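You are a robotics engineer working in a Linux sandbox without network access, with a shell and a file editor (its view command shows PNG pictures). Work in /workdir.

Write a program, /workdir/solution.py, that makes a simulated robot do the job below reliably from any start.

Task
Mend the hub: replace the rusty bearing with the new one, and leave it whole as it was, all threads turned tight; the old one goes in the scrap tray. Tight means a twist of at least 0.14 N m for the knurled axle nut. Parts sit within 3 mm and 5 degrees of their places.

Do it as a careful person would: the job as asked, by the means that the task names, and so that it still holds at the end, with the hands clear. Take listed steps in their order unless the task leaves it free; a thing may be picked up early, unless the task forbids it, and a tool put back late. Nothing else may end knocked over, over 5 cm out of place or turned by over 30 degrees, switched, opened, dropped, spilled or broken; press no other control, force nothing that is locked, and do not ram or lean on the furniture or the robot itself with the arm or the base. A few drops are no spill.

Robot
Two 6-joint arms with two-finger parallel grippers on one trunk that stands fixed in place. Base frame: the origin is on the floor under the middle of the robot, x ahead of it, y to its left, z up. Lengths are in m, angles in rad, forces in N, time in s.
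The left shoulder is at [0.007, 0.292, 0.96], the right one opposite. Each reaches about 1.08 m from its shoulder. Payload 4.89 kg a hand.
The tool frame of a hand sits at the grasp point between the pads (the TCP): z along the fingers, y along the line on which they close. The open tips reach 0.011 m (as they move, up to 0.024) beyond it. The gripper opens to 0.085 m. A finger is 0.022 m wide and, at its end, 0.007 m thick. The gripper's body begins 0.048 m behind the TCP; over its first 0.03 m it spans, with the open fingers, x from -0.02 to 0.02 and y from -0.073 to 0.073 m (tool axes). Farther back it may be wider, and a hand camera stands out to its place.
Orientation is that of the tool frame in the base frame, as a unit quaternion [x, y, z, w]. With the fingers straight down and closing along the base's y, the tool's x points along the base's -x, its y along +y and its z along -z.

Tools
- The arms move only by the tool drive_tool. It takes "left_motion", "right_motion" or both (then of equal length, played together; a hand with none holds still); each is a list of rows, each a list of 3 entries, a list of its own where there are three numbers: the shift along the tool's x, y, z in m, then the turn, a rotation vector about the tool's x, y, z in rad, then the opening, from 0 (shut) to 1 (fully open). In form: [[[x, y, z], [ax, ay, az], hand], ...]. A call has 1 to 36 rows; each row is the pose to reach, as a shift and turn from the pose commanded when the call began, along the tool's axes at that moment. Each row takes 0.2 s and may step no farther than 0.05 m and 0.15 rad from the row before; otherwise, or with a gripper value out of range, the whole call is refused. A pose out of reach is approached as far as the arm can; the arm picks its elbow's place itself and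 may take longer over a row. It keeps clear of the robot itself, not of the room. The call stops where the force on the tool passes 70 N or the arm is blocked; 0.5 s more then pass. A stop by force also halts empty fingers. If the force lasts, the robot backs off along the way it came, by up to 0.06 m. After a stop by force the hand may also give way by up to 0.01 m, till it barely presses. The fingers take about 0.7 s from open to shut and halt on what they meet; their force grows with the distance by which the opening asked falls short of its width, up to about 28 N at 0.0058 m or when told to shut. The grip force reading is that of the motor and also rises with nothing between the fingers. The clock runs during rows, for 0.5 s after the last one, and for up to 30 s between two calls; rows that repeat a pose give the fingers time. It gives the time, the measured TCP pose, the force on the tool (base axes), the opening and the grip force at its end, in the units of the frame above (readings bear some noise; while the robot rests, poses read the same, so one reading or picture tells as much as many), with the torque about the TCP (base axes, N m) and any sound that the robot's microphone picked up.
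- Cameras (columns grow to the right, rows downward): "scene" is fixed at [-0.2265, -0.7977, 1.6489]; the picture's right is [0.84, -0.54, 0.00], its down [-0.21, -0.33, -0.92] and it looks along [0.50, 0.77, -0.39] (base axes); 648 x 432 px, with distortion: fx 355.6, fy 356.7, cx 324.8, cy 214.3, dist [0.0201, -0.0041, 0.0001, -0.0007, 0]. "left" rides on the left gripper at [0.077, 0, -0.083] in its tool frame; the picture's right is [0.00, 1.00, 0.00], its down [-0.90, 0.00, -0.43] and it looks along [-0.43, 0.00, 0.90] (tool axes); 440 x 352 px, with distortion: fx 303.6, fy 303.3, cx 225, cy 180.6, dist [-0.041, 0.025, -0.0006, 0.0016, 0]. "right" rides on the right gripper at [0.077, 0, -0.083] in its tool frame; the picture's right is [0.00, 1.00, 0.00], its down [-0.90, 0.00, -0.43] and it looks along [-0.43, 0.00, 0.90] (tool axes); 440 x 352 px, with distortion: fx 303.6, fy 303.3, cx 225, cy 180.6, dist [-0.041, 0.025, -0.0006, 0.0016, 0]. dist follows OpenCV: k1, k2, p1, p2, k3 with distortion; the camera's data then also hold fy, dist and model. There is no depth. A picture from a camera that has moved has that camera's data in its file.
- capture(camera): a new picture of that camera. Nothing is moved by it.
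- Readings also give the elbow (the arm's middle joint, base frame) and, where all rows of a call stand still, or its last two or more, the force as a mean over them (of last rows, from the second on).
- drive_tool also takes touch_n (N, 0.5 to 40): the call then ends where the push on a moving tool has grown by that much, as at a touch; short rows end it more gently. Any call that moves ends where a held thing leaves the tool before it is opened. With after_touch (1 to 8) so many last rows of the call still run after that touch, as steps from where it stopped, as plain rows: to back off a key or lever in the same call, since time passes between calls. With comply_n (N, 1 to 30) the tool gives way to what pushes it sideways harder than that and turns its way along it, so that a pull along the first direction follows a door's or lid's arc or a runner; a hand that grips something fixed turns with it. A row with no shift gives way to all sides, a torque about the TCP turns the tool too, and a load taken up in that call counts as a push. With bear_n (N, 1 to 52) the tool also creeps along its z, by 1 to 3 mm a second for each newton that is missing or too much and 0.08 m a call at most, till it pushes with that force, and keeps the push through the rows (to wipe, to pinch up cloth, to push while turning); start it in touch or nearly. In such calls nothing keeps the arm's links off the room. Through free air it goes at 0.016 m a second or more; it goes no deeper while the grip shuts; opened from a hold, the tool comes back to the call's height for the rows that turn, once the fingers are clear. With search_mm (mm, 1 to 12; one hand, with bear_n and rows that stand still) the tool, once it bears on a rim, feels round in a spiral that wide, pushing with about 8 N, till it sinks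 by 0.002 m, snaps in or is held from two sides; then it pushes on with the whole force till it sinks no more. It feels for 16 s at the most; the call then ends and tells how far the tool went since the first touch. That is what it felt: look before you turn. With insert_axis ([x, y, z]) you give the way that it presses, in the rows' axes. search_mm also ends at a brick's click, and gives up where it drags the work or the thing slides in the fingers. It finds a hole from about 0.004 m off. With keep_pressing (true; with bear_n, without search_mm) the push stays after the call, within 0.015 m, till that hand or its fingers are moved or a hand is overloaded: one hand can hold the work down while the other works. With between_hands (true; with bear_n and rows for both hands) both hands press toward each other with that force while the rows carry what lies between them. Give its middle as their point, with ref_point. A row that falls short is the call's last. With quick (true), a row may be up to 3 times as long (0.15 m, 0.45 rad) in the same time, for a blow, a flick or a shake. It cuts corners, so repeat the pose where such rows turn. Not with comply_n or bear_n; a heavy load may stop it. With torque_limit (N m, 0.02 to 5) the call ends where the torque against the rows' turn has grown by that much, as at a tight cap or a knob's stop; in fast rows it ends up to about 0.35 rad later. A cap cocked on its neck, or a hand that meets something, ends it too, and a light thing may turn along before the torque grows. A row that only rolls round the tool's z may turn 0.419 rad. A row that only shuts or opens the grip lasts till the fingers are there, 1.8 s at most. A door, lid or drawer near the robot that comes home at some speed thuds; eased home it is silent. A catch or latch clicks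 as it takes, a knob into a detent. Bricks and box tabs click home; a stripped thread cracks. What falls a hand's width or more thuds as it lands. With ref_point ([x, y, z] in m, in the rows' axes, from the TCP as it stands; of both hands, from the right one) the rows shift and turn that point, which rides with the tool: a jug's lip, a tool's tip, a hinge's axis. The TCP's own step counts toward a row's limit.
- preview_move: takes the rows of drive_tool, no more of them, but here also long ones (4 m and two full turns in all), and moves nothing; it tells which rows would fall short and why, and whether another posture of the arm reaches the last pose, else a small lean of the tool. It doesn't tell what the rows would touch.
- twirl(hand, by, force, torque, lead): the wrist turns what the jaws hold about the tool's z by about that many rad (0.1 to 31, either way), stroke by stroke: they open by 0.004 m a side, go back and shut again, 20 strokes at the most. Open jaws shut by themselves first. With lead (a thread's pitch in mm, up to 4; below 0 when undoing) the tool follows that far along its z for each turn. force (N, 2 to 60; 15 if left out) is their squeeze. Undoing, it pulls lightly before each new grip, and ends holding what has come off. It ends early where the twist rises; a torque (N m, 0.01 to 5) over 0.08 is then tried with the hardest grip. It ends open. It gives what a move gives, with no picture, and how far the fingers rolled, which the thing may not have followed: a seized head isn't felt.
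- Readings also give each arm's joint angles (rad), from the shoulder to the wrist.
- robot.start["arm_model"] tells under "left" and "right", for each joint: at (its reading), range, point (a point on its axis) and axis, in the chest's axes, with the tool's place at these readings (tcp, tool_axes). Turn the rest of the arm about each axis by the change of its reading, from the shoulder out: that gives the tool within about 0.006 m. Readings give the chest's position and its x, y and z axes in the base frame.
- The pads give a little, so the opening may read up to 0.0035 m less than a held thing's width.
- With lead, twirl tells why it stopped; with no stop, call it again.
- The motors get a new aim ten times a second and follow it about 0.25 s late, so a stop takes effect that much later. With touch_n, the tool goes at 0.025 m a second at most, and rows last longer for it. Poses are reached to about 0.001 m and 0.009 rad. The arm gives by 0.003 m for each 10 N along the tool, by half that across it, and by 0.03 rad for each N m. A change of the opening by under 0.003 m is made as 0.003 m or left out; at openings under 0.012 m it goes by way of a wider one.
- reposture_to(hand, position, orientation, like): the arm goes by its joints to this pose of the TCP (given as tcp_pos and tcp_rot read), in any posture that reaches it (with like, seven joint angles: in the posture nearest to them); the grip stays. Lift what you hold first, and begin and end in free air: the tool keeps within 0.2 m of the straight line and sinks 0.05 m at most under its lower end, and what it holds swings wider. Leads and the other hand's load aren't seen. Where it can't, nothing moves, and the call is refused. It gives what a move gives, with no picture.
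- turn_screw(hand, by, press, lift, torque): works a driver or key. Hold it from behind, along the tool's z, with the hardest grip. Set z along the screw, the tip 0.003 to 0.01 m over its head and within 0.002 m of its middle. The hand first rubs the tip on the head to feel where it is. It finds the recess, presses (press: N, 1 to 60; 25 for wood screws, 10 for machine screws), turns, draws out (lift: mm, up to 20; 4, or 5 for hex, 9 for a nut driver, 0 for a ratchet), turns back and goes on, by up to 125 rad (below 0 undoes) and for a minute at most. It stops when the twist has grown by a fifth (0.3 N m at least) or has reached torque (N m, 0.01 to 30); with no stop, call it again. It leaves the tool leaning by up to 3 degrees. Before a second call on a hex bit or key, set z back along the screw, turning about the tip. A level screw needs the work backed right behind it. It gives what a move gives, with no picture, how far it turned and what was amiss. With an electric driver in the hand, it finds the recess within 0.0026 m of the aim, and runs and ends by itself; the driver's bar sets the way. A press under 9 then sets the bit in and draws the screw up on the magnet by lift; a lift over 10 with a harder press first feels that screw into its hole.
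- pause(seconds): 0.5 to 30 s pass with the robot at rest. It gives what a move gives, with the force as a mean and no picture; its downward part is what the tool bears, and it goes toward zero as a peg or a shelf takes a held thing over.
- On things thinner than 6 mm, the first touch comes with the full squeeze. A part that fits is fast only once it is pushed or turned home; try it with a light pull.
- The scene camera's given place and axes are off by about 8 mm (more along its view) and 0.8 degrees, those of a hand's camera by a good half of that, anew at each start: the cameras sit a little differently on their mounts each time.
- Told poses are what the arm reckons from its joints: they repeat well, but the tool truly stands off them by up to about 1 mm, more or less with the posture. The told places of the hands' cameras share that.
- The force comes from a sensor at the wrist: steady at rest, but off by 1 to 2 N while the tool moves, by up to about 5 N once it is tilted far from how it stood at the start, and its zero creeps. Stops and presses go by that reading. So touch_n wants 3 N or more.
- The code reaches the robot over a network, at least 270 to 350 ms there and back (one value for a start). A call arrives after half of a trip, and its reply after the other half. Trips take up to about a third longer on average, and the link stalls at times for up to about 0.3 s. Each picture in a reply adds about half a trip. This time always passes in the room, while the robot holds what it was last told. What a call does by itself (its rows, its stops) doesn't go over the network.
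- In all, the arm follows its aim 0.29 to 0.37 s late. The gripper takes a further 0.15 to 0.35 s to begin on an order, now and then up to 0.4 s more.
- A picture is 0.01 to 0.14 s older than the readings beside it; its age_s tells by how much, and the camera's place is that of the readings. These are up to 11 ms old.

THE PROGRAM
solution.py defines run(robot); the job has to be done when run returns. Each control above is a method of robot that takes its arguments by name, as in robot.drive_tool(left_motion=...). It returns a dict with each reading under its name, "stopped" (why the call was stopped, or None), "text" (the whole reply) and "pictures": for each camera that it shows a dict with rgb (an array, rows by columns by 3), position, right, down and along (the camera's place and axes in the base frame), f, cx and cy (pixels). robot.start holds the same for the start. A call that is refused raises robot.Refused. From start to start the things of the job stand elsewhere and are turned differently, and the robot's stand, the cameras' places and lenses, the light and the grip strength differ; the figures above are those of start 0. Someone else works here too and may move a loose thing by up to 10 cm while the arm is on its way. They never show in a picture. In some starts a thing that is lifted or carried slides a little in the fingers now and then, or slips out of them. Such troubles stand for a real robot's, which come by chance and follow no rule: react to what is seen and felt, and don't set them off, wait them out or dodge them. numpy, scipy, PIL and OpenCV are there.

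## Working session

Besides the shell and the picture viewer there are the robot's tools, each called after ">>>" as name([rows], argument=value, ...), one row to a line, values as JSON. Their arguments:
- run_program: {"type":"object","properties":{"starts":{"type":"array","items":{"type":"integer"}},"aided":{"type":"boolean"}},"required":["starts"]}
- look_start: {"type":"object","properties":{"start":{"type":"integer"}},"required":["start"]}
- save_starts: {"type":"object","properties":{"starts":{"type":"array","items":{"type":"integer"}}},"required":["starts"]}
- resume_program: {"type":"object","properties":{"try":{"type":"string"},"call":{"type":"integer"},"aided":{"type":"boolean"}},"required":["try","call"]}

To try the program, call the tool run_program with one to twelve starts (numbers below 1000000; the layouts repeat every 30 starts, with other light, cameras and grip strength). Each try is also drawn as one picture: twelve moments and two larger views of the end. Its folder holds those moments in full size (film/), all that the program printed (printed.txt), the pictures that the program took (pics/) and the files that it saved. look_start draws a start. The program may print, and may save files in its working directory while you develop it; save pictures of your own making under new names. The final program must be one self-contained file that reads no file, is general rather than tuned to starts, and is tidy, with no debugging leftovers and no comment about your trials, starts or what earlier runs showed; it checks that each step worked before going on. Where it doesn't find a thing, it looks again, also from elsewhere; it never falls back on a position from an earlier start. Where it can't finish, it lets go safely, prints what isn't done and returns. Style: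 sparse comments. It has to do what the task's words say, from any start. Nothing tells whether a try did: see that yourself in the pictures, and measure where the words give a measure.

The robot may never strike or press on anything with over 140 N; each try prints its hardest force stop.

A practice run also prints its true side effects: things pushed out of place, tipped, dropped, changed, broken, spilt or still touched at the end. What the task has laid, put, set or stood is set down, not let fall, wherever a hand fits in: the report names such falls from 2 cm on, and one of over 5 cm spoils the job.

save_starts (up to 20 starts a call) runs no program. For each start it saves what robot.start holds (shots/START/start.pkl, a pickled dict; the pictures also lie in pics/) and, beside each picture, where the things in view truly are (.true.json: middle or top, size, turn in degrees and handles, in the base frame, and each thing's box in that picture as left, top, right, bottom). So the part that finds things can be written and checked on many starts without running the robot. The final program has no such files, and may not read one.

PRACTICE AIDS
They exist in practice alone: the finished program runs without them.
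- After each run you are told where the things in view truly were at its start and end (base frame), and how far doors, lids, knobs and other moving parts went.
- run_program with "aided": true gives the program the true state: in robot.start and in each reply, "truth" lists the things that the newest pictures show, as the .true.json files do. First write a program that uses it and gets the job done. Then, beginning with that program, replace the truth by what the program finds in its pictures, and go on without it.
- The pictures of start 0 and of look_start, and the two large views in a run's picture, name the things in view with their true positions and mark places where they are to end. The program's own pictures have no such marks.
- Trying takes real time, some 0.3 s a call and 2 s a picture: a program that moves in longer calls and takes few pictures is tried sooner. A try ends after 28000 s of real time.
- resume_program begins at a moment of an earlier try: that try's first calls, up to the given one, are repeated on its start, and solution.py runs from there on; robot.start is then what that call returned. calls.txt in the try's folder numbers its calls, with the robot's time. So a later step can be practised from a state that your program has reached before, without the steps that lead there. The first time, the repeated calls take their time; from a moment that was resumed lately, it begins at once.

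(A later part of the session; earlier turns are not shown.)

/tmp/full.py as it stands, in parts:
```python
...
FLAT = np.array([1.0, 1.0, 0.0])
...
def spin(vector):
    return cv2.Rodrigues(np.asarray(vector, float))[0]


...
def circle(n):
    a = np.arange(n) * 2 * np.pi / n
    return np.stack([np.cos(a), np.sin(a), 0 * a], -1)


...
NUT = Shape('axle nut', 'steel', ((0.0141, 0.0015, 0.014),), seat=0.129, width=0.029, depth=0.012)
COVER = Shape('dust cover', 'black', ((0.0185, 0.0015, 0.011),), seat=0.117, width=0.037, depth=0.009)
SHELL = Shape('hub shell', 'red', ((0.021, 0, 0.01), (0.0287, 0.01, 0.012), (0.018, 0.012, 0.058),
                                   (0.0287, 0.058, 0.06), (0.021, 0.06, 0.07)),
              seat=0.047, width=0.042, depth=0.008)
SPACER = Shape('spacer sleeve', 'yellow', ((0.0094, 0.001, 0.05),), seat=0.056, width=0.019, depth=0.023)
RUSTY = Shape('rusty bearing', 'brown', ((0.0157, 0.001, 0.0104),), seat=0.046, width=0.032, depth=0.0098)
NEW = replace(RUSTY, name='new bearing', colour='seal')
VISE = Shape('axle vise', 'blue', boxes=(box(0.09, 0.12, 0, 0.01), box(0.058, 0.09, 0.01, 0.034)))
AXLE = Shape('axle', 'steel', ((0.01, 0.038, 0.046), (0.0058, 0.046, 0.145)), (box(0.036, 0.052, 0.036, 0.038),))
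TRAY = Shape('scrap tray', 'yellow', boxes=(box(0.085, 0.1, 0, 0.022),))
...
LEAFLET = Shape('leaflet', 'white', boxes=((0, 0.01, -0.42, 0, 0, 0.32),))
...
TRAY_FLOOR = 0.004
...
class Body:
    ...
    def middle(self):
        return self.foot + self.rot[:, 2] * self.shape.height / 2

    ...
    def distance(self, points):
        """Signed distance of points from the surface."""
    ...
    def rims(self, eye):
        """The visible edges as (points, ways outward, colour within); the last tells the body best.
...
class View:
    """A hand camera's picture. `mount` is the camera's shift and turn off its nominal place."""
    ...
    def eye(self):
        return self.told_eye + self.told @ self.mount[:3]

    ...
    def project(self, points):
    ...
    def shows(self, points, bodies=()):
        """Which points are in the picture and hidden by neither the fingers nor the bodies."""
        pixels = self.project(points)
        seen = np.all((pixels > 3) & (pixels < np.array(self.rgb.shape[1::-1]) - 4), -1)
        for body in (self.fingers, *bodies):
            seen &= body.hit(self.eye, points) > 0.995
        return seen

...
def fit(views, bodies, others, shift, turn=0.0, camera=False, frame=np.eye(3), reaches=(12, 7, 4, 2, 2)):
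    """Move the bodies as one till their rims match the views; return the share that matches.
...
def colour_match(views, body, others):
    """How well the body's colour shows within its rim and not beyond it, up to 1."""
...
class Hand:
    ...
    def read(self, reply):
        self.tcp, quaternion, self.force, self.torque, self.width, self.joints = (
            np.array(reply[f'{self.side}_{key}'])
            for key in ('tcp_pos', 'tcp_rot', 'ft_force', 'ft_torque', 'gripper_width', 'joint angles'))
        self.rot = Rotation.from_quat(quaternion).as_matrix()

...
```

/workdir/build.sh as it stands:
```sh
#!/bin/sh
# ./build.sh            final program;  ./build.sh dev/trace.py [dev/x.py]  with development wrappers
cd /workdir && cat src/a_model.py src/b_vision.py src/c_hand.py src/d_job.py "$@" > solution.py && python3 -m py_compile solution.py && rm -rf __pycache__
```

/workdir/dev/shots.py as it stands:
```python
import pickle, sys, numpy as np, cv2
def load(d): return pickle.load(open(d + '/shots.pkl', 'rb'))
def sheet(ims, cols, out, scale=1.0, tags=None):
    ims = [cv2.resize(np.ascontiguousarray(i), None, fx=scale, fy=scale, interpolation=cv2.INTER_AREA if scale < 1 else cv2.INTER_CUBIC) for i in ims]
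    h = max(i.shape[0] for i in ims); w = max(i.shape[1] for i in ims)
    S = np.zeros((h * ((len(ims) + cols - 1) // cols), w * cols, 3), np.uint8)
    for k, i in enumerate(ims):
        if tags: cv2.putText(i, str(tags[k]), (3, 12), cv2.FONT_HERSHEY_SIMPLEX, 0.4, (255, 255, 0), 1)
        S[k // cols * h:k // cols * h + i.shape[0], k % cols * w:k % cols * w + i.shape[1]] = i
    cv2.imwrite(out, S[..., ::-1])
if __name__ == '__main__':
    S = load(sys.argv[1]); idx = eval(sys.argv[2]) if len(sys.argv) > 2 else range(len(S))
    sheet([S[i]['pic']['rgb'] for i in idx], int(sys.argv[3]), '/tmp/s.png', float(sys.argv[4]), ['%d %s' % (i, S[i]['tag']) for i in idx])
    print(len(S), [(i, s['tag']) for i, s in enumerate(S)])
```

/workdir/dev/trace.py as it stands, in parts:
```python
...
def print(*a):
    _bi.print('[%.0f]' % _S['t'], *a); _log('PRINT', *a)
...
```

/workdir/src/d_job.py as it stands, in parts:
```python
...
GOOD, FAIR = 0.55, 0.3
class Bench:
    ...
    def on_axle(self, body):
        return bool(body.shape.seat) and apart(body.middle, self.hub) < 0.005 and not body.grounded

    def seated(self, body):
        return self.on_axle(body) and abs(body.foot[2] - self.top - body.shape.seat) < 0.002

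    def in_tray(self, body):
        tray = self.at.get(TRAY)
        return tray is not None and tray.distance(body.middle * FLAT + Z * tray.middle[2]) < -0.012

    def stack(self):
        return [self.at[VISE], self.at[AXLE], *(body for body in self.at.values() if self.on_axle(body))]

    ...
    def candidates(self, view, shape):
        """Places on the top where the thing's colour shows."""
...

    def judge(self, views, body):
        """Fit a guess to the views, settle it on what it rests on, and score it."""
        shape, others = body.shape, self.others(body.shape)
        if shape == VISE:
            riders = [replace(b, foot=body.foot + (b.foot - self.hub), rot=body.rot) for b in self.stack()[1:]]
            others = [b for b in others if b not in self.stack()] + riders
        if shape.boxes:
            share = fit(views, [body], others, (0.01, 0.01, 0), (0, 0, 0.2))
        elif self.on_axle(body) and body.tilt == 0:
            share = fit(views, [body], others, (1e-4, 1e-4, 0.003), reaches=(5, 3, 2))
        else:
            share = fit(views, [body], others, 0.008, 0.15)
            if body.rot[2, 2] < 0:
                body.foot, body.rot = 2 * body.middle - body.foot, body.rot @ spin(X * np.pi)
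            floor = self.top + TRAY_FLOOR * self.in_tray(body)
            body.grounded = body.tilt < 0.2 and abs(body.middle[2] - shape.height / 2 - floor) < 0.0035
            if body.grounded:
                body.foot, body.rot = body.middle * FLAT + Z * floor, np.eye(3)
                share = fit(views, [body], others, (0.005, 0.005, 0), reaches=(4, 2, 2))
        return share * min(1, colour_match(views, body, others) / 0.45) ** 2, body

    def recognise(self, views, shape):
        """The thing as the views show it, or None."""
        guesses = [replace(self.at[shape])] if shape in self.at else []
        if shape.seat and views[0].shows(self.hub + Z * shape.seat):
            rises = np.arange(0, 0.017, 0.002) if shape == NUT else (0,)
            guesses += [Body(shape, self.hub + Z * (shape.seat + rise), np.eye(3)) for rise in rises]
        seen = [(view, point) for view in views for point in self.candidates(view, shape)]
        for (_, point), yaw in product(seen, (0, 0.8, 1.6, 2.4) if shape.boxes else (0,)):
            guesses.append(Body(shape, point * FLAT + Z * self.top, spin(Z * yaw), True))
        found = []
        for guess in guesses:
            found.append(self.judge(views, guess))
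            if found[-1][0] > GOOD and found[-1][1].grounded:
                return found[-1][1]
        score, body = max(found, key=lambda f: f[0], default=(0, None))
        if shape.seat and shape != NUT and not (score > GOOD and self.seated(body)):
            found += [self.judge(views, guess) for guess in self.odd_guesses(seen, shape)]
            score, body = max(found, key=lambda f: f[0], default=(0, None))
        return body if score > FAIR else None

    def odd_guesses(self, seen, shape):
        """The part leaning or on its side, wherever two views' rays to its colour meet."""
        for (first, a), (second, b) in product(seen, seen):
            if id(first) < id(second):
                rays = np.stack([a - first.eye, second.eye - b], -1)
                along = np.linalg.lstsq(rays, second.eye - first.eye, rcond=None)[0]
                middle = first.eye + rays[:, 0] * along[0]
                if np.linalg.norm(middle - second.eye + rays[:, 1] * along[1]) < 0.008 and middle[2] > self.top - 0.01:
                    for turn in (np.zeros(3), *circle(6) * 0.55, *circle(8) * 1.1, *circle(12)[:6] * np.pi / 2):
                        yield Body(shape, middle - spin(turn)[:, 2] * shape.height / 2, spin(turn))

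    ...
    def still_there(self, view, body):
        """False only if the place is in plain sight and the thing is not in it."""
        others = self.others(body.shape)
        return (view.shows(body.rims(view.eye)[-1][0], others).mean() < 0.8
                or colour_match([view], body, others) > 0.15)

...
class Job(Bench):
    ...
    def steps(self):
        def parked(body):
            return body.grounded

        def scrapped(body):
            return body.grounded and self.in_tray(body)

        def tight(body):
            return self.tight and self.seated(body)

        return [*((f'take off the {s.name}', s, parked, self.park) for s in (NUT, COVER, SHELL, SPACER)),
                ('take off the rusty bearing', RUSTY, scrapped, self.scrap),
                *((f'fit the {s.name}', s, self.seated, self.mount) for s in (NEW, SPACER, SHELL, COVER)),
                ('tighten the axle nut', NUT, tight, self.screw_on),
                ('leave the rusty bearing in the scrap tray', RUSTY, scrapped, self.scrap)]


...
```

```bash
cd /workdir && python3 - <<'E'
import re
p='src/d_job.py'; s=open(p).read()
def sub(a,b):
    global s
    assert s.count(a)==1,(s.count(a),a)
    s=s.replace(a,b)
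sub('''        tray = self.at.get(TRAY)
        return tray is not None and tray.distance(body.middle * FLAT + Z * tray.middle[2]) < -0.012
''','''        tray = self.at.get(TRAY)
        return bool(tray) and np.all(np.abs((body.middle - tray.middle) @ tray.rot) < (0.034, 0.042, 0.012))
''')
sub("abs(body.foot[2] - self.top - body.shape.seat) < 0.002","abs(body.foot[2] - self.top - body.shape.seat) < 0.0025")
a=s.index('    def judge('); b=s.index('    def odd_guesses(')
s=s[:a]+'''    def judge(self, views, body):
        """Fit a guess to the views, within the freedom that its support leaves, and score it."""
        shape, others = body.shape, self.others(body.shape)
        if shape == VISE:
            riders = [replace(b, foot=body.foot + (b.foot - self.hub), rot=body.rot) for b in self.stack()[1:]]
            others = [b for b in others if b not in self.stack()] + riders
        if shape.boxes:
            share = fit(views, [body], others, (0.01, 0.01, 0), (0, 0, 0.2))
        elif body.grounded:
            body.foot, body.rot = body.middle * FLAT + Z * self.top, np.eye(3)
            body.foot[2] += TRAY_FLOOR * self.in_tray(body)
            share = fit(views, [body], others, (0.008, 0.008, 0))
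        elif self.on_axle(body):
            body.foot, body.rot = self.hub * FLAT + Z * body.foot[2], np.eye(3)
            share = fit(views, [body], others, (0, 0, 0.003), reaches=(5, 3, 2))
        else:
            share = fit(views, [body], others, 0.008, 0.15)
            if body.rot[2, 2] < 0:
                body.foot, body.rot = 2 * body.middle - body.foot, body.rot @ spin(X * np.pi)
        return share * min(1, colour_match(views, body, others) / 0.45) ** 2, body

    def recognise(self, views, shape):
        """The thing as the views show it, or None."""
        guesses = [replace(self.at[shape])] if shape in self.at else []
        if shape.seat and views[0].shows(self.hub + Z * shape.seat):
            rises = np.arange(0, 0.017, 0.002) if shape == NUT else (0,)
            guesses += [Body(shape, self.hub + Z * (shape.seat + rise), np.eye(3)) for rise in rises]
        seen = [(view, point) for view in views for point in self.candidates(view, shape)]
        for (_, point), yaw in product(seen, (0, 0.8, 1.6, 2.4) if shape.boxes else (0,)):
            guesses.append(Body(shape, point * FLAT + Z * self.top, spin(Z * yaw), True))
        found = []
        for guess in guesses:
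            found.append(self.judge(views, guess))
            if found[-1][0] > GOOD and guess.grounded:
                return guess
        score, body = max(found, key=lambda f: f[0], default=(0, None))
        if shape.seat and shape != NUT and score < GOOD:
            odd = (self.judge(views, guess) for guess in self.odd_guesses(seen, shape))
            score, body = max([(score, body), *((s - 0.2, b) for s, b in odd)], key=lambda f: f[0])
        return body if score > FAIR else None

'''+s[b:]
sub('''        return (view.shows(body.rims(view.eye)[-1][0], others).mean() < 0.8
                or colour_match([view], body, others) > 0.15)''','''        seen = view.shows(body.rims(view.eye)[-1][0], others)
        return seen.sum() < max(0.8 * len(seen), 20) or colour_match([view], body, others) > 0.15''')
sub('''        def scrapped(body):
            return body.grounded and self.in_tray(body)

''','')
s=s.replace("RUSTY, scrapped, self.scrap","RUSTY, self.in_tray, self.scrap")
open(p,'w').write(s)
E
cat > dev/replay.py <<'E'
import pickle, time, sys, glob
sys.path.insert(0, '/workdir/dev')
from shots import sheet, load
for f in ('a_model','b_vision','c_hand','d_job'): exec(open('/workdir/src/%s.py'%f).read())
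np.set_printoptions(precision=4, suppress=True, linewidth=170)
SH = {s.name: s for s in (NUT, COVER, SHELL, SPACER, RUSTY, NEW, VISE, AXLE, TRAY, LEAFLET)}
class R0:
    start = pickle.load(open('/workdir/shots/0/start.pkl', 'rb'))
def job_at(s):
    j = Job(R0())
    j.at = {SH[n]: Body(SH[n], f.copy(), r.copy(), g) for n, f, r, g in s['at']}
    j.hand.load = s['load'] and Body(SH[s['load'][0]], s['load'][1], s['load'][2])
    j.bounds = j.hub + (-0.22, -0.32, 0), j.hub + (0.3, 0.33, 0)
    return j
def view(s): return View(s['pic'], np.array(s['p']), s['w'], s['mount'].copy())
def truth(s, shape):
    for t in s['truth'] or []:
        if t['name'].endswith(shape.name): return np.array(t['centre'])
def draw(v, bodies, others=(), k=3, crop=None, size=60):
    im = np.clip(255 * (v.rgb / 1.6) ** 0.75, 0, 255).astype(np.uint8)
    im = cv2.resize(im, None, fx=k, fy=k, interpolation=cv2.INTER_CUBIC)
    for b in bodies:
        p = np.vstack([r[0] for r in b.rims(v.eye)])
        p = p[v.shows(p, [x for x in (*bodies, *others) if x is not b])]
        for u in v.project(p): cv2.circle(im, tuple(np.round(((u + 0.5) * k - 0.5) * 8).astype(int)), 8, (0, 255, 0), -1, cv2.LINE_AA, 3)
    if crop is not None:
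        c = np.clip(v.project(crop).astype(int), size, np.array([440, 352]) - size) * k
        im = im[c[1] - size * k:c[1] + size * k, c[0] - size * k:c[0] + size * k]
    return im
E
cat > /tmp/t.py <<'E'
exec(open('/workdir/dev/replay.py').read())
S=load('runs/016_start14'); ims=[]
for idx,shape in (((13,14),NEW),((40,41),RUSTY),((15,16),NUT)):
    j=job_at(S[idx[0]]); V=[view(S[i]) for i in idx]
    b=j.recognise(V,shape); print(shape.name,b.foot,b.tilt,b.grounded,j.judge(V,replace(b))[0], (b.middle-truth(S[idx[0]],shape))*1000, j.in_tray(b))
    ims+=[draw(v,[b],j.others(shape),k=5,crop=b.middle,size=35) for v in V]
sheet(ims,3,'/tmp/s.png')
E
python3 /tmp/t.py
```

```text
new bearing [0.6626 0.0651 0.8502] 0.0 True 0.7863902143118057 [0.6016 0.1187 0.4   ] False
rusty bearing [ 0.6818 -0.3002  0.8542] 0.0 True 0.7663602980087533 [-0.2158  0.8236  0.4   ] True
axle nut [ 0.6399 -0.1099  0.979 ] 0.0 False 0.821943895205071 [-0.143   0.1306  0.0027] False
```

View /tmp/s.png

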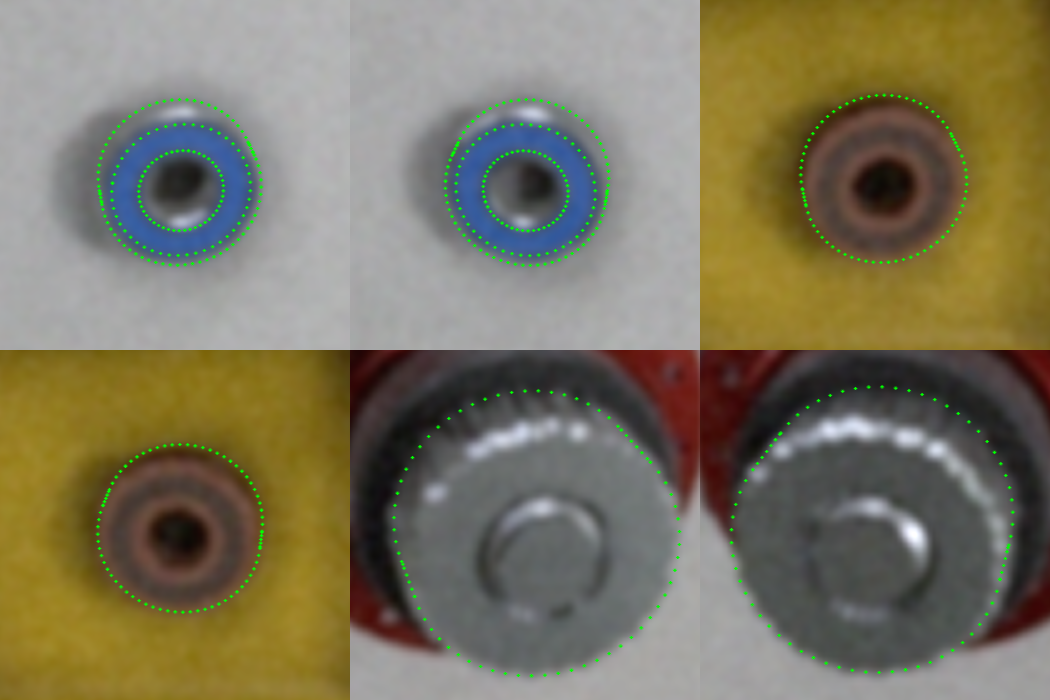

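```bash
cd /workdir && ./build.sh dev/trace.py && cat > dev/lg.sh <<'E'
#!/bin/sh
# lg.sh RUNDIR FROM TO : compact log
awk -v a=${2:-0} -v b=${3:-99999} '$1>=a && $1<=b' $1/log.txt | grep -v "= judge\|capture\|preview\| locate \|  inspect\|  grip_for\|  pose_for\|  use \|  unmoved\| lower (\|= lower True\|  reach_round\|  take <\|  park <\|  let_go\|  lift_off" | sed "s/'s line, as far along as the tool got//; s/stopped in row/row/; s/ (right hand)//; s/ cpu [0-9.]*//; s/drive_tool //; s/   */ /g" | cut -c1-${4:-230}
E
chmod +x dev/lg.sh
```

```text
(no output)
```

>>> run_program(starts=[14,0], aided=true)

```text
start 14: the program ran to its end; ended at 785 s after 295 calls; force stops 0; side effects: none; picture: runs/017_start14/film.png
truly, at the start (base frame, m): new bearing middle [0.662, 0.065, 0.855], turned -167.0 degrees; hub shell middle [0.64, -0.11, 0.932], turned -90.0 degrees; dust cover middle [0.64, -0.11, 0.972], turned -90.0 degrees; knurled axle nut middle [0.64, -0.11, 0.986], turned -90.0 degrees; scrap top [0.68, -0.3, 0.854], turned -90.0 degrees; scrap tray middle [0.68, -0.3, 0.861], turned -90.0 degrees; axle vise middle [0.64, -0.11, 0.922], turned -90.0 degrees; tumble dryer power button middle [0.439, -0.26, 0.76], slid to -0.0 (shut 0.0, open 0.002)
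truly, at the end (base frame, m): new bearing middle [0.662, 0.065, 0.855], turned -167.0 degrees; hub shell middle [0.64, -0.11, 0.932], turned -90.0 degrees; dust cover middle [0.64, -0.11, 0.972], turned -90.0 degrees; knurled axle nut middle [0.519, -0.041, 0.857], turned 78.0 degrees; scrap top [0.68, -0.3, 0.854], turned -90.0 degrees; foot pump pedal middle [0.45, -0.59, 0.867], turned to -0.0 degrees (shut 0.0, open 24.0)
truly, parts that move: tumble dryer power button slides from 0 (shut) to 2 (open) mm: -0 at the start, -0 to -0 on the way, -0 at the end; tumble dryer program dial turns from 0 (shut) to 315 (open) degrees: -0 at the start, -0 to -0 on the way, -0 at the end; tumble dryer water tank slides from 0 (shut) to 200 (open) mm: 0 at the start, 0 to 0 on the way, 0 at the end; tumble dryer door turns from 0 (shut) to 130 (open) degrees: 0 at the start, 0 to 0 on the way, 0 at the end; washing machine start button slides from 0 (shut) to 2 (open) mm: -0 at the start, -0 to -0 on the way, -0 at the end; washing machine power button slides from 0 (shut) to 2 (open) mm: -0 at the start, -0 to -0 on the way, -0 at the end; foot pump pedal turns from 0 (shut) to 24 (open) degrees: -0 at the start, -0 to -0 on the way, -0 at the end; tumble dryer start button slides from 0 (shut) to 2 (open) mm: -0 at the start, -0 to -0 on the way, -0 at the end
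[384] Setback: the arm fell short.
[508] Setback: the dust cover has been moved.
[776] Stopped, as the dust cover was not found. Not done: take off the dust cover; take off the hub shell; take off the spacer sleeve; take off the rusty bearing; fit the new bearing; fit the spacer sleeve; fit the hub shell; fit the dust cover; tighten the axle nut; leave the rusty bearing in the scrap tray.
end t 785 cpu 119 pics 120

start 0: the program ran to its end; ended at 1424 s after 601 calls; force stops 0; side effects: none; picture: runs/017_start0/film.png
truly, at the start (base frame, m): new bearing middle [0.945, 0.13, 0.855], turned -89.0 degrees; hub shell middle [0.74, -0.11, 0.932], turned -90.0 degrees; dust cover middle [0.74, -0.11, 0.972], turned -90.0 degrees; knurled axle nut middle [0.74, -0.11, 0.986], turned -90.0 degrees; scrap top [0.78, -0.3, 0.854], turned -90.0 degrees; tumble dryer water tank middle [0.613, 0.078, 0.768], slid to 0.0 (shut 0.0, open 0.2); foot pump pedal middle [0.55, -0.59, 0.867], turned to -0.0 degrees (shut 0.0, open 24.0); tumble dryer start button middle [0.539, -0.365, 0.76], slid to -0.0 (shut 0.0, open 0.002); tumble dryer power button middle [0.539, -0.26, 0.76], slid to -0.0 (shut 0.0, open 0.002); tumble dryer program dial middle [0.531, -0.105, 0.776], turned to -0.0 degrees (shut 0.0, open 315.0); washing machine start button middle [0.564, 0.275, 0.76], slid to -0.0 (shut 0.0, open 0.002)
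truly, at the end (base frame, m): new bearing middle [0.74, -0.11, 0.901], turned -87.0 degrees; hub shell middle [0.74, -0.11, 0.932], turned -90.0 degrees; dust cover middle [0.74, -0.11, 0.972], turned -96.0 degrees; knurled axle nut middle [0.74, -0.11, 0.986], turned 75.0 degrees; rusty bearing middle [0.782, -0.301, 0.859], turned -90.0 degrees; scrap top [0.78, -0.3, 0.854], turned -90.0 degrees; foot pump pedal middle [0.55, -0.59, 0.867], turned to -0.0 degrees (shut 0.0, open 24.0)
truly, parts that move: tumble dryer water tank slides from 0 (shut) to 200 (open) mm: 0 at the start, 0 to 0 on the way, 0 at the end; foot pump pedal turns from 0 (shut) to 24 (open) degrees: -0 at the start, -0 to -0 on the way, -0 at the end; tumble dryer start button slides from 0 (shut) to 2 (open) mm: -0 at the start, -0 to -0 on the way, -0 at the end; tumble dryer power button slides from 0 (shut) to 2 (open) mm: -0 at the start, -0 to -0 on the way, -0 at the end; tumble dryer program dial turns from 0 (shut) to 315 (open) degrees: -0 at the start, -0 to -0 on the way, -0 at the end; washing machine start button slides from 0 (shut) to 2 (open) mm: -0 at the start, -0 to -0 on the way, -0 at the end; tumble dryer door turns from 0 (shut) to 130 (open) degrees: 0 at the start, 0 to 0 on the way, 0 at the end
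[376] Setback: the arm fell short.
[674] Setback: the arm fell short.
[1420] The hub is mended.
end t 1424 cpu 58 pics 145
```

```bash
cd /workdir && dev/lg.sh runs/017_start14 300 530
```

```text
 324.6 #73 twirl {'by': -25, 'force': 30, 'lead': -1.75} p [0.6401, -0.1098, 1.0215] F [-0.2, 0.0, -0.3] Tz 0.0 w 0.0284 fingers rolled: -15.533 | strokes: 6 | stopped: it has come off its thread and is still held
 326.0 #74 {'touch_n': 9} p [0.6401, -0.1097, 1.0276] F [-0.4, -0.3, -0.6] Tz 0.01 w 0.0284 
 326.0 put_aside
 326.0 = pose_for ([ 0.5199 -0.0398 0.8761], R(z=[ 0.01 -0.01 -1. ] y=[-0.09 1. -0.01]))
 339.3 #79 {'touch_n': 4} p [0.5193, -0.0406, 0.8769] F [0.2, 0.8, 0.9] Tz 0.01 w 0.0284 row 17: TOUCH
 347.9 = inspect <axle nut [ 0.5197 -0.0408 0.8499] tilt 0.00 G err_mm [ 0.7 0.2 -0.1]>
 347.9 until dust cover fn fn
 370.6 = inspect <dust cover [1.011 0.0744 0.8543] tilt 1.38 err_mm [ 371.2 189.8 -116.7]>
 383.8 ! use Mishap the arm fell short
 383.8 ! park Mishap the arm fell short
 383.8 PRINT Setback: the arm fell short.
 383.8 recover
 394.4 = inspect <dust cover [1.0127 0.076 0.8486] tilt 1.37 err_mm [ 372.5 191.4 -122.3]>
 405.0 calibrate
 425.9 = calibrate (view, view, view, view, view)
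 501.1 = inspect <dust cover [0.9858 0.0981 0.8499] tilt 0.00 G err_mm [ 345.8 208.1 -116.6]>
 501.1 = grip_for ([0.9801 0.0981 0.8768], R(z=[ 0.53 0. -0.85] y=[0. 1. 0.]), 0.0510)
 507.6 ! reach_round Mishap the dust cover has been moved
 507.6 ! take Mishap the dust cover has been moved
 507.6 ! park Mishap the dust cover has been moved
 507.6 PRINT Setback: the dust cover has been moved.
 507.6 recover
```

```bash
cd /workdir && dev/lg.sh runs/017_start0 300 400; echo ...; dev/lg.sh runs/017_start0 655 680; echo ...;  dev/lg.sh runs/017_start0 690 1430 200
```

```text
 326.5 #79 twirl {'by': -25, 'force': 30, 'lead': -1.75} p [0.7403, -0.1102, 1.0217] F [0.0, -0.1, -0.2] Tz -0.01 w 0.0285 fingers rolled: -15.533 | strokes: 6 | stopped: it has come off its thread and is still held
 327.7 #80 {'touch_n': 9} p [0.7404, -0.1104, 1.0242] F [0.5, -0.3, 0.1] Tz -0.01 w 0.0285 
 327.7 put_aside
 327.7 = pose_for ([ 0.6198 -0.1799 0.8763], R(z=[ 0. -0.01 -1. ] y=[-0.08 1. -0.01]))
 340.9 #85 {'touch_n': 4} p [0.6199, -0.18, 0.8768] F [0.1, 0.3, 0.9] Tz -0.01 w 0.0285 row 16: TOUCH
 348.9 = inspect <axle nut [ 0.6201 -0.1801 0.8501] tilt 0.00 G err_mm [ 0.1 -0.1 0.1]>
 348.9 until dust cover fn fn
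 358.9 = inspect <dust cover [1.0028 0.177 0.8619] tilt 0.95 err_mm [ 262.9 291.5 -106.9]>
 375.6 ! use Mishap the arm fell short
 375.6 ! park Mishap the arm fell short
 375.6 PRINT Setback: the arm fell short.
 375.6 recover
 394.5 = inspect <dust cover [1.0489 0.039 0.8652] tilt 0.72 err_mm [ 312.6 149. -102.7]>
...
 657.6 = inspect <rusty bearing [ 0.7815 -0.3004 0.8541] tilt 0.00 G err_mm [-0.5 0.6 0.3]>
 657.6 until new bearing fn fn
 663.2 = inspect <new bearing [0.944 0.1295 0.8501] tilt 0.00 G err_mm [-1. -0.5 0.3]>
 663.2 mount <new bearing [0.944 0.1295 0.8501] tilt 0.00 G err_mm [-1. -0.5 0.3]>
 663.2 bring_to_axle <new bearing [0.944 0.1295 0.8501] tilt 0.00 G err_mm [-1. -0.5 0.3]>
 674.1 ! inspect Mishap the arm fell short
 674.1 ! park Mishap the arm fell short
 674.1 ! bring_to_axle Mishap the arm fell short
 674.1 ! mount Mishap the arm fell short
 674.1 PRINT Setback: the arm fell short.
 674.1 recover
...
 701.0 = inspect <new bearing [0.9447 0.1299 0.8501] tilt 0.00 G err_mm [-0.3 -0.1 0.3]>
 701.0 = grip_for ([0.9419 0.1299 0.876 ], R(z=[ 0.28 0. -0.96] y=[0. 1. 0.]), 0.0460)
 710.0 #277 {'touch_n': 6} p [0.9429, 0.1301, 0.8793] F [0.0, 0.7, 0.8] Tz -0.02 w 0.0465 
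 717.9 put_aside
 717.9 = grip_for ([ 0.614 -0.3416 0.8762], R(z=[ 0.51 0.14 -0.85] y=[-0.26 0.97 0. ]), 0.0460)
 717.9 = grip_for ([ 0.6138 -0.1001 0.8762], R(z=[ 0.53 0. -0.85] y=[0. 1. 0.]), 0.0460)
 717.9 = pose_for ([ 0.6174 -0.1001 0.8766], R(z=[ 0.28 0. -0.96] y=[0. 1. 0.]))
 730.8 #288 {'touch_n': 4} p [0.6174, -0.1003, 0.8764] F [0.6, 1.2, 1.4] Tz -0.05 w 0.032 row 18 (left hand): TOUCH
 732.3 = bring_to_axle False
 744.3 = inspect <new bearing [ 0.6197 -0.0996 0.8501] tilt 0.00 G err_mm [-0.3 0.4 0.3]>
 744.3 mount <new bearing [ 0.6197 -0.0996 0.8501] tilt 0.00 G err_mm [-0.3 0.4 0.3]>
 744.3 bring_to_axle <new bearing [ 0.6197 -0.0996 0.8501] tilt 0.00 G err_mm [-0.3 0.4 0.3]>
 744.3 = grip_for ([ 0.6137 -0.0996 0.8762], R(z=[ 0.53 0. -0.85] y=[0. 1. 0.]), 0.0460)
 744.3 = grip_for ([ 0.6137 -0.0996 0.8762], R(z=[ 0.53 0. -0.85] y=[0. 1. 0.]), 0.0460)
 754.6 #301 {'touch_n': 6} p [0.6129, -0.0999, 0.8811] F [-0.7, -1.3, 0.2] Tz 0.08 w 0.046 
 761.3 in_fingers
 761.3 = in_fingers ([ 0.0066 -0.0002 0.0188], [-0.5408 -0. -0.8411])
 761.3 = pose_for ([ 0.7337 -0.1099 0.9221], R(z=[ 0.53 0. -0.85] y=[0. 1. 0.]))
 766.5 in_fingers
 766.5 = in_fingers ([ 0.0065 -0.0003 0.0189], [-0.5376 -0. -0.8432])
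 766.5 = unmoved True
 773.3 = bring_to_axle True
 773.3 slide_down 0.8961 0.0030
 780.2 #318 {'touch_n': 5} p [0.7337, -0.1101, 0.99] F [-0.3, -0.9, 0.4] Tz 0.07 w 0.032 
 787.1 #319 {'touch_n': 5} p [0.7337, -0.1101, 0.9543] F [-0.8, -1.1, 0.7] Tz 0.07 w 0.032 
 794.3 #320 {'touch_n': 5} p [0.7336, -0.11, 0.9221] F [-0.4, -1.2, 1.6] Tz 0.09 w 0.032 row 31: TOUCH
 801.9 = inspect <new bearing [ 0.7399 -0.1099 0.8987] tilt 0.00 err_mm [-0.1 0.1 2.9]>
 801.9 mount <new bearing [ 0.7399 -0.1099 0.8987] tilt 0.00 err_mm [-0.1 0.1 2.9]>
 801.9 bring_to_axle <new bearing [ 0.7399 -0.1099 0.8987] tilt 0.00 err_mm [-0.1 0.1 2.9]>
 801.9 = grip_for ([ 0.7339 -0.1099 0.9248], R(z=[ 0.53 0. -0.85] y=[0. 1. 0.]), 0.0460)
 810.3 #330 {'touch_n': 6} p [0.7341, -0.1098, 0.9289] F [-0.2, -0.9, 0.9] Tz 0.06 w 0.046 
 824.6 #336 {'touch_n': 9} p [0.7337, -0.1101, 1.0243] F [-0.2, -1.0, 0.3] Tz 0.04 w 0.032 
 824.6 put_aside
 824.6 = grip_for ([ 0.614 -0.3416 0.8762], R(z=[ 0.51 0.14 -0.85] y=[-0.26 0.97 0. ]), 0.0460)
 824.6 = pose_for ([ 0.6142 -0.3416 0.8763], R(z=[ 0.51 0.14 -0.85] y=[-0.26 0.97 0. ]))
 833.9 #341 {'touch_n': 4} p [0.6143, -0.3411, 0.879] F [-0.3, -0.9, 1.9] Tz 0.04 w 0.032 row 15: TOUCH
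 835.4 = bring_to_axle False
 842.5 = inspect <new bearing [ 0.6202 -0.3396 0.8501] tilt 0.00 G err_mm [0.2 0.4 0.3]>
 842.5 mount <new bearing [ 0.6202 -0.3396 0.8501] tilt 0.00 G err_mm [0.2 0.4 0.3]>
 842.5 bring_to_axle <new bearing [ 0.6202 -0.3396 0.8501] tilt 0.00 G err_mm [0.2 0.4 0.3]>
 842.5 = grip_for ([ 0.6144 -0.3412 0.8762], R(z=[ 0.51 0.14 -0.85] y=[-0.26 0.97 0. ]), 0.0460)
 842.5 = grip_for ([ 0.6144 -0.3412 0.8762], R(z=[ 0.51 0.14 -0.85] y=[-0.26 0.97 0. ]), 0.0460)
 852.9 #353 {'touch_n': 6} p [0.6144, -0.3409, 0.8801] F [-0.3, -0.8, 0.8] Tz 0.03 w 0.0465 
 857.5 in_fingers
 857.5 = in_fingers ([ 0.007 -0.0002 0.0185], [-0.5472 0. -0.837 ])
 857.5 = pose_for ([ 0.7338 -0.1099 0.9221], R(z=[ 0.53 -0. -0.85] y=[0. 1. 0.]))
 864.2 in_fingers
 864.2 = in_fingers ([ 0.0071 -0.0002 0.0183], [-0.5405 0. -0.8413])
 864.2 = unmoved True
 868.4 = bring_to_axle True
 868.4 slide_down 0.8961 0.0030
 875.3 #365 {'touch_n': 5} p [0.7339, -0.1099, 0.9899] F [-0.3, -1.2, 0.4] Tz 0.1 w 0.032 
 882.2 #366 {'touch_n': 5} p [0.7342, -0.1101, 0.9546] F [-0.5, -1.3, 1.7] Tz 0.08 w 0.032 
 889.3 #367 {'touch_n': 5} p [0.7338, -0.1103, 0.9219] F [-0.4, -0.5, 1.2] Tz 0.03 w 0.032 row 31: TOUCH
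 896.8 = inspect <new bearing [ 0.7399 -0.1099 0.8987] tilt 0.00 err_mm [-0.1 0.1 2.9]>
 896.8 mount <new bearing [ 0.7399 -0.1099 0.8987] tilt 0.00 err_mm [-0.1 0.1 2.9]>
 896.8 bring_to_axle <new bearing [ 0.7399 -0.1099 0.8987] tilt 0.00 err_mm [-0.1 0.1 2.9]>
 896.8 = grip_for ([ 0.7339 -0.1099 0.9248], R(z=[ 0.53 0. -0.85] y=[0. 1. 0.]), 0.0460)
 905.2 #377 {'touch_n': 6} p [0.7341, -0.1091, 0.929] F [0.1, -1.4, 0.6] Tz 0.09 w 0.046 
 920.2 #384 {'touch_n': 9} p [0.7336, -0.1092, 1.0243] F [-0.3, -1.7, 0.2] Tz 0.1 w 0.032 
 920.2 put_aside
 920.2 = grip_for ([ 0.614 -0.3416 0.8762], R(z=[ 0.51 0.14 -0.85] y=[-0.26 0.97 0. ]), 0.0460)
 920.2 = pose_for ([ 0.6138 -0.3417 0.8757], R(z=[ 0.51 0.14 -0.85] y=[-0.26 0.97 0. ]))
 929.5 #389 {'touch_n': 4} p [0.6138, -0.3412, 0.8786] F [0.6, -0.1, 1.2] Tz 0.01 w 0.032 row 15: TOUCH
 931.1 = bring_to_axle False
 937.4 = inspect <new bearing [ 0.6199 -0.3394 0.8501] tilt 0.00 G err_mm [-0.1 0.6 0.3]>
 937.4 mount <new bearing [ 0.6199 -0.3394 0.8501] tilt 0.00 G err_mm [-0.1 0.6 0.3]>
 937.4 bring_to_axle <new bearing [ 0.6199 -0.3394 0.8501] tilt 0.00 G err_mm [-0.1 0.6 0.3]>
 937.4 = grip_for ([ 0.6141 -0.341 0.8762], R(z=[ 0.51 0.14 -0.85] y=[-0.26 0.97 0. ]), 0.0460)
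 937.4 = grip_for ([ 0.6141 -0.341 0.8762], R(z=[ 0.51 0.14 -0.85] y=[-0.26 0.97 0. ]), 0.0460)
 946.9 #401 {'touch_n': 6} p [0.6145, -0.3408, 0.8802] F [0.0, -1.0, 0.7] Tz 0.04 w 0.0465 
 955.1 in_fingers
 955.1 = in_fingers ([ 0.0075 -0.0002 0.0182], [-0.5382 0. -0.8428])
 955.1 = pose_for ([ 0.7345 -0.1099 0.9222], R(z=[ 0.53 -0. -0.85] y=[0. 1. 0.]))
 961.8 in_fingers
 961.8 = in_fingers ([ 0.0076 -0.0002 0.0181], [-0.5369 -0. -0.8436])
 961.8 = unmoved True
 967.1 = bring_to_axle True
 967.1 slide_down 0.8961 0.0030
 974.0 #417 {'touch_n': 5} p [0.7344, -0.1098, 0.9903] F [-0.9, -1.9, 0.0] Tz 0.15 w 0.032 
 980.9 #418 {'touch_n': 5} p [0.7345, -0.1099, 0.9543] F [0.2, -1.3, 0.7] Tz 0.09 w 0.032 
 988.0 #419 {'touch_n': 5} p [0.7345, -0.1098, 0.9221] F [-0.3, -1.2, 1.5] Tz 0.11 w 0.032 row 31: TOUCH
 995.6 = inspect <new bearing [ 0.7399 -0.1099 0.898 ] tilt 0.00 err_mm [-0.1 0.1 2.2]>
 995.6 until spacer sleeve fn fn
1000.7 = inspect <spacer sleeve [ 0.6203 -0.2605 0.8501] tilt 0.00 G err_mm [ 0.3 -0.5 0.1]>
1000.7 mount <spacer sleeve [ 0.6203 -0.2605 0.8501] tilt 0.00 G err_mm [ 0.3 -0.5 0.1]>
1000.7 bring_to_axle <spacer sleeve [ 0.6203 -0.2605 0.8501] tilt 0.00 G err_mm [ 0.3 -0.5 0.1]>
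1000.7 = grip_for ([ 0.6203 -0.2605 0.9005], R(z=[ 0. 0. -1.] y=[0. 1. 0.]), 0.0330)
1000.7 = grip_for ([ 0.6203 -0.2605 0.9005], R(z=[ 0. 0. -1.] y=[0. 1. 0.]), 0.0330)
1010.1 #435 {'touch_n': 6} p [0.6204, -0.2609, 0.9046] F [1.1, -0.1, 1.6] Tz -0.01 w 0.0333 
1017.2 in_fingers
1017.2 = in_fingers ([-0.0017 -0. 0.0269], [-0.0159 0. -0.9999])
1017.2 = pose_for ([ 0.7397 -0.1099 0.9568], R(z=[ 0. 0. -1.] y=[0. 1. 0.]))
1023.5 in_fingers
1023.5 = in_fingers ([-0.0007 -0.0001 0.0256], [ 0.0009 0. -1. ])
1023.5 = unmoved True
1026.5 = bring_to_axle True
1026.5 slide_down 0.9061 0.0030
1033.5 #449 {'touch_n': 5} p [0.7402, -0.1097, 1.0155] F [0.5, -1.1, 0.9] Tz -0.01 w 0.0187 
1040.4 #450 {'touch_n': 5} p [0.7404, -0.1098, 0.9788] F [0.0, -0.1, 0.9] Tz 0.01 w 0.0187 
1045.8 #451 {'touch_n': 5} p [0.7397, -0.1099, 0.9564] F [0.9, -0.5, 1.7] Tz -0.01 w 0.0187 row 23: TOUCH
1052.8 = inspect <spacer sleeve [ 0.7399 -0.1099 0.9061] tilt 0.00 err_mm [-0.1 0.1 0.1]>
1052.8 until hub shell fn fn
1058.2 = inspect <hub shell [0.7316 0.0593 0.8501] tilt 0.00 G err_mm [0.6 0.3 0.1]>
1058.2 mount <hub shell [0.7316 0.0593 0.8501] tilt 0.00 G err_mm [0.6 0.3 0.1]>
1058.2 bring_to_axle <hub shell [0.7316 0.0593 0.8501] tilt 0.00 G err_mm [0.6 0.3 0.1]>
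1058.2 = grip_for ([0.7316 0.0593 0.9338], R(z=[ 0. 0. -1.] y=[0. 1. 0.]), 0.0560)
1058.2 = grip_for ([0.7316 0.0593 0.9338], R(z=[ 0. 0. -1.] y=[0. 1. 0.]), 0.0560)
1067.9 #467 {'touch_n': 6} p [0.7325, 0.0594, 0.9371] F [0.3, 0.3, 1.0] Tz 0.0 w 0.056 
1073.4 in_fingers
1073.4 = in_fingers ([ 0.0001 -0.0002 0.0473], [ 0.0012 0. -1. ])
1073.4 = pose_for ([ 0.7399 -0.1099 0.9806], R(z=[ 0. 0. -1.] y=[0. 1. 0.]))
1078.8 in_fingers
1078.8 = in_fingers ([ 0.0002 -0.0003 0.0472], [ 0.002 0. -1. ])
1078.8 = unmoved True
1081.0 = bring_to_axle True
1081.0 slide_down 0.8971 0.0030
1087.9 #479 {'touch_n': 5} p [0.7407, -0.1098, 1.0475] F [0.4, 0.1, -0.2] Tz -0.01 w 0.042 
1094.8 #480 {'touch_n': 5} p [0.7399, -0.1098, 1.0119] F [0.0, 0.0, 0.2] Tz 0.01 w 0.042 
1101.8 #481 {'touch_n': 5} p [0.7402, -0.1099, 0.9803] F [0.6, -0.1, 2.1] Tz 0.0 w 0.042 row 31: TOUCH
1108.6 = inspect <hub shell [ 0.7399 -0.1099 0.897 ] tilt 0.00 err_mm [-0.1 0.1 0. ]>
1108.6 until dust cover fn fn
1113.0 = inspect <dust cover [ 0.621 -0.0197 0.8501] tilt 0.00 G err_mm [ 0. 0.3 -0.4]>
1113.0 mount <dust cover [ 0.621 -0.0197 0.8501] tilt 0.00 G err_mm [ 0. 0.3 -0.4]>
1113.0 bring_to_axle <dust cover [ 0.621 -0.0197 0.8501] tilt 0.00 G err_mm [ 0. 0.3 -0.4]>
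1113.0 = grip_for ([ 0.621 -0.0197 0.8746], R(z=[ 0. 0. -1.] y=[0. 1. 0.]), 0.0510)
1113.0 = grip_for ([ 0.621 -0.0197 0.8746], R(z=[ 0. 0. -1.] y=[0. 1. 0.]), 0.0510)
1122.5 #497 {'touch_n': 6} p [0.6213, -0.0193, 0.8784] F [0.1, 0.2, 1.2] Tz 0.0 w 0.0512 
1129.7 in_fingers
1129.7 = in_fingers ([-0.0004 -0.0002 0.0187], [-0.0122 0. -0.9999])
1129.7 = pose_for ([ 0.7395 -0.1099 0.9916], R(z=[ 0. 0. -1.] y=[0. 1. 0.]))
1134.8 in_fingers
1134.8 = in_fingers ([-0.0007 -0.0002 0.019 ], [-0.0039 0. -1. ])
1134.8 = unmoved True
1137.0 = bring_to_axle True
1137.0 slide_down 0.9671 0.0030
1144.3 #511 {'touch_n': 5} p [0.7397, -0.1099, 0.9913] F [0.4, 0.3, 1.7] Tz 0.01 w 0.0367 row 32: TOUCH
1151.2 = inspect <dust cover [ 0.7399 -0.1099 0.9673] tilt 0.00 err_mm [-0.1 0.1 0.8]>
1151.2 until axle nut fn fn
1156.8 = inspect <axle nut [ 0.6201 -0.1804 0.8501] tilt 0.00 G err_mm [ 0.1 -0.4 0.1]>
1156.8 screw_on <axle nut [ 0.6201 -0.1804 0.8501] tilt 0.00 G err_mm [ 0.1 -0.4 0.1]>
1156.8 bring_to_axle <axle nut [ 0.6201 -0.1804 0.8501] tilt 0.00 G err_mm [ 0.1 -0.4 0.1]>
1156.8 = grip_for ([ 0.6201 -0.1804 0.8753], R(z=[ 0. 0. -1.] y=[0. 1. 0.]), 0.0430)
1156.8 = grip_for ([ 0.6201 -0.1804 0.8753], R(z=[ 0. 0. -1.] y=[0. 1. 0.]), 0.0430)
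1166.3 #527 {'touch_n': 6} p [0.6198, -0.1808, 0.8801] F [1.2, 0.5, 1.6] Tz 0.0 w 0.0428 
1173.5 in_fingers
1173.5 = in_fingers ([ 0.0003 -0.0001 0.0187], [ 0.025 0. -0.9997])
1173.5 = pose_for ([ 0.7401 -0.1099 1.0051], R(z=[ 0. 0. -1.] y=[0. 1. 0.]))
1178.6 in_fingers
1178.6 = in_fingers ([ 0.0008 -0.0002 0.0179], [-0.0187 0. -0.9998])
1178.6 = unmoved True
1185.4 = bring_to_axle True
1185.4 slide_down 0.9871 0.0055
1188.5 #545 {'touch_n': 5} p [0.7403, -0.1098, 1.0151] F [1.0, -0.2, 0.9] Tz -0.01 w 0.028 row 11: TOUCH
1194.3 #546 {'bear_n': 8, 'search_mm': 5} p [0.7401, -0.1098, 1.0148] F [0.8, 0.6, 1.9] Tz 0.0 w 0.028 the right tool went since the first touch: [-0.0001, -0.0001, -0.0003] | row 3: it sank and bears
1260.1 #547 twirl {'by': 25, 'force': 20, 'lead': 1.75, 'torque': 0.26} p [0.7395, -0.1103, 1.0108] F [0.1, 0.1, 1.0] Tz 0.01 w 0.0425 fingers rolled: 18.151 | strokes: 7
1270.1 = inspect <axle nut [ 0.7399 -0.1099 0.9843] tilt 0.00 err_mm [-0.1 0.1 0.3]>
1270.1 screw_on <axle nut [ 0.7399 -0.1099 0.9843] tilt 0.00 err_mm [-0.1 0.1 0.3]>
1270.1 = grip_for ([ 0.7399 -0.1099 1.0095], R(z=[ 0. 0. -1.] y=[0. 1. 0.]), 0.0430)
1276.7 #557 {'touch_n': 6} p [0.7399, -0.1095, 1.0126] F [0.3, 0.4, 1.2] Tz 0.01 w 0.0432 
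1342.7 #559 twirl {'by': 25, 'force': 20, 'lead': 1.75, 'torque': 0.26} p [0.74, -0.1098, 1.004] F [0.8, -0.2, 1.3] Tz 0.0 w 0.044 fingers rolled: 18.151 | strokes: 7
1352.7 = inspect <axle nut [ 0.7399 -0.1099 0.9793] tilt 0.00 err_mm [-0.1 0.1 0.3]>
1352.7 screw_on <axle nut [ 0.7399 -0.1099 0.9793] tilt 0.00 err_mm [-0.1 0.1 0.3]>
1352.7 = grip_for ([ 0.7399 -0.1099 1.0045], R(z=[ 0. 0. -1.] y=[0. 1. 0.]), 0.0430)
1359.1 #569 {'touch_n': 6} p [0.74, -0.1103, 1.0077] F [0.7, -0.6, 1.1] Tz 0.0 w 0.0432 
1381.6 #575 twirl {'by': 25, 'force': 20, 'lead': 1.75, 'torque': 0.26} p [0.74, -0.1097, 1.0045] F [-0.1, 0.4, 0.9] Tz -0.01 w 0.0435 fingers rolled: 1.728 | strokes: 3 | stopped: the twist at the wr
1390.0 = inspect <axle nut [ 0.7399 -0.1099 0.9795] tilt 0.00 err_mm [-0.1 0.1 0.5]>
1390.0 screw_on <axle nut [ 0.7399 -0.1099 0.9795] tilt 0.00 err_mm [-0.1 0.1 0.5]>
1390.0 = grip_for ([ 0.7399 -0.1099 1.0047], R(z=[ 0. 0. -1.] y=[0. 1. 0.]), 0.0430)
1397.0 #584 {'touch_n': 6} p [0.7398, -0.1098, 1.0089] F [1.7, 0.1, 1.7] Tz 0.01 w 0.0428 
1398.2 bears_twist
1406.0 = bears_twist True
1412.4 = inspect <axle nut [ 0.7399 -0.1099 0.9792] tilt 0.00 err_mm [-0.1 0.1 0.2]>
1412.4 until rusty bearing fn fn
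1419.6 = inspect <rusty bearing [ 0.7818 -0.301 0.8541] tilt 0.00 G err_mm [-0.2 -0. 0.3]>
1419.6 PRINT The hub is mended.
```

```bash
cd /workdir && awk '$1>347 && $1<354' runs/017_start14/log.txt | grep "judge\|capture" | cut -c1-150 | head -8;  awk '$1>348 && $1<355' runs/017_start0/log.txt | grep "judge\|capture" | cut -c1-150| head -8; awk '$1>358 && $1<377' runs/017_start0/log.txt | grep -v judge | cut -c1-250; tail -30 runs/017_start0/calls.txt | head -3; grep -n " 3[5-7][0-9]\.[0-9]" runs/017_start0/calls.txt | cut -c1-200
```

```text
 347.9        #85 capture 22
 347.9        = judge (0.7707, <axle nut [ 0.5197 -0.0408  0.8499] tilt 0.00 G err_mm [ 0.7  0.2 -0.1]>) cpu 0.1
 351.6        #87 capture 23
 353.4        #89 capture 24
 353.4        = judge (1.0000, <axle vise [ 0.6401 -0.1099  0.8499] tilt 0.00>) cpu 0.1
 353.4        = judge (0.4949, <axle vise [ 0.6358 -0.1098  0.8499] tilt 0.00 G>) cpu 0.1
 353.4        = judge (0.0056, <axle vise [ 0.6241 -0.1184  0.8499] tilt 0.00 G>) cpu 0.1
 353.4        = judge (0.0530, <axle vise [ 0.6254 -0.125   0.8499] tilt 0.00 G>) cpu 0.1
 348.9        #91 capture 26
 348.9        = judge (0.8194, <axle nut [ 0.6201 -0.1801  0.8501] tilt 0.00 G err_mm [ 0.1 -0.1  0.1]>) cpu 0.1
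 351.5        #93 capture 27
 353.5        #95 capture 28
 353.5        = judge (1.0000, <axle vise [ 0.7392 -0.11    0.8501] tilt 0.00>) cpu 0.1
 353.5        = judge (0.2333, <axle vise [ 0.7277 -0.1098  0.8501] tilt 0.00 G>) cpu 0.1
 353.5        = judge (0.0056, <axle vise [ 0.7215 -0.1182  0.8501] tilt 0.00 G>) cpu 0.1
 353.5        = judge (0.0841, <axle vise [ 0.7247 -0.1248  0.8501] tilt 0.00 G>) cpu 0.1
 358.9        #99 capture 30
 358.9      = inspect <dust cover [1.0028 0.177  0.8619] tilt 0.95 err_mm [ 262.9  291.5 -106.9]> cpu 10.1
 358.9    = locate <dust cover [1.0028 0.177  0.8619] tilt 0.95 err_mm [ 262.9  291.5 -106.9]> cpu 10.1
 358.9    park <dust cover [1.0028 0.177  0.8619] tilt 0.95 err_mm [ 262.9  291.5 -106.9]>
 358.9      grip_for right <dust cover [1.0028 0.177  0.8619] tilt 0.95 err_mm [ 262.9  291.5 -106.9]> (0, 0.2800, 0.5600, 0.8000)
 358.9      use left
 375.6      ! use Mishap the arm fell short
 375.6    ! park Mishap the arm fell short
 375.6    PRINT Setback: the arm fell short.
 375.6    recover
572 1362.5 s drive_tool
573 1363.6 s drive_tool
574 1364.8 s drive_tool
92:92 351.5 s drive_tool
93:93 351.9 s capture
94:94 353.5 s drive_tool
95:95 353.9 s capture
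96:96 357.0 s drive_tool
97:97 357.4 s capture
98:98 358.9 s drive_tool
99:99 359.2 s capture
100:100 375.6 s drive_tool
101:101 376.7 s drive_tool
102:102 377.9 s drive_tool
```

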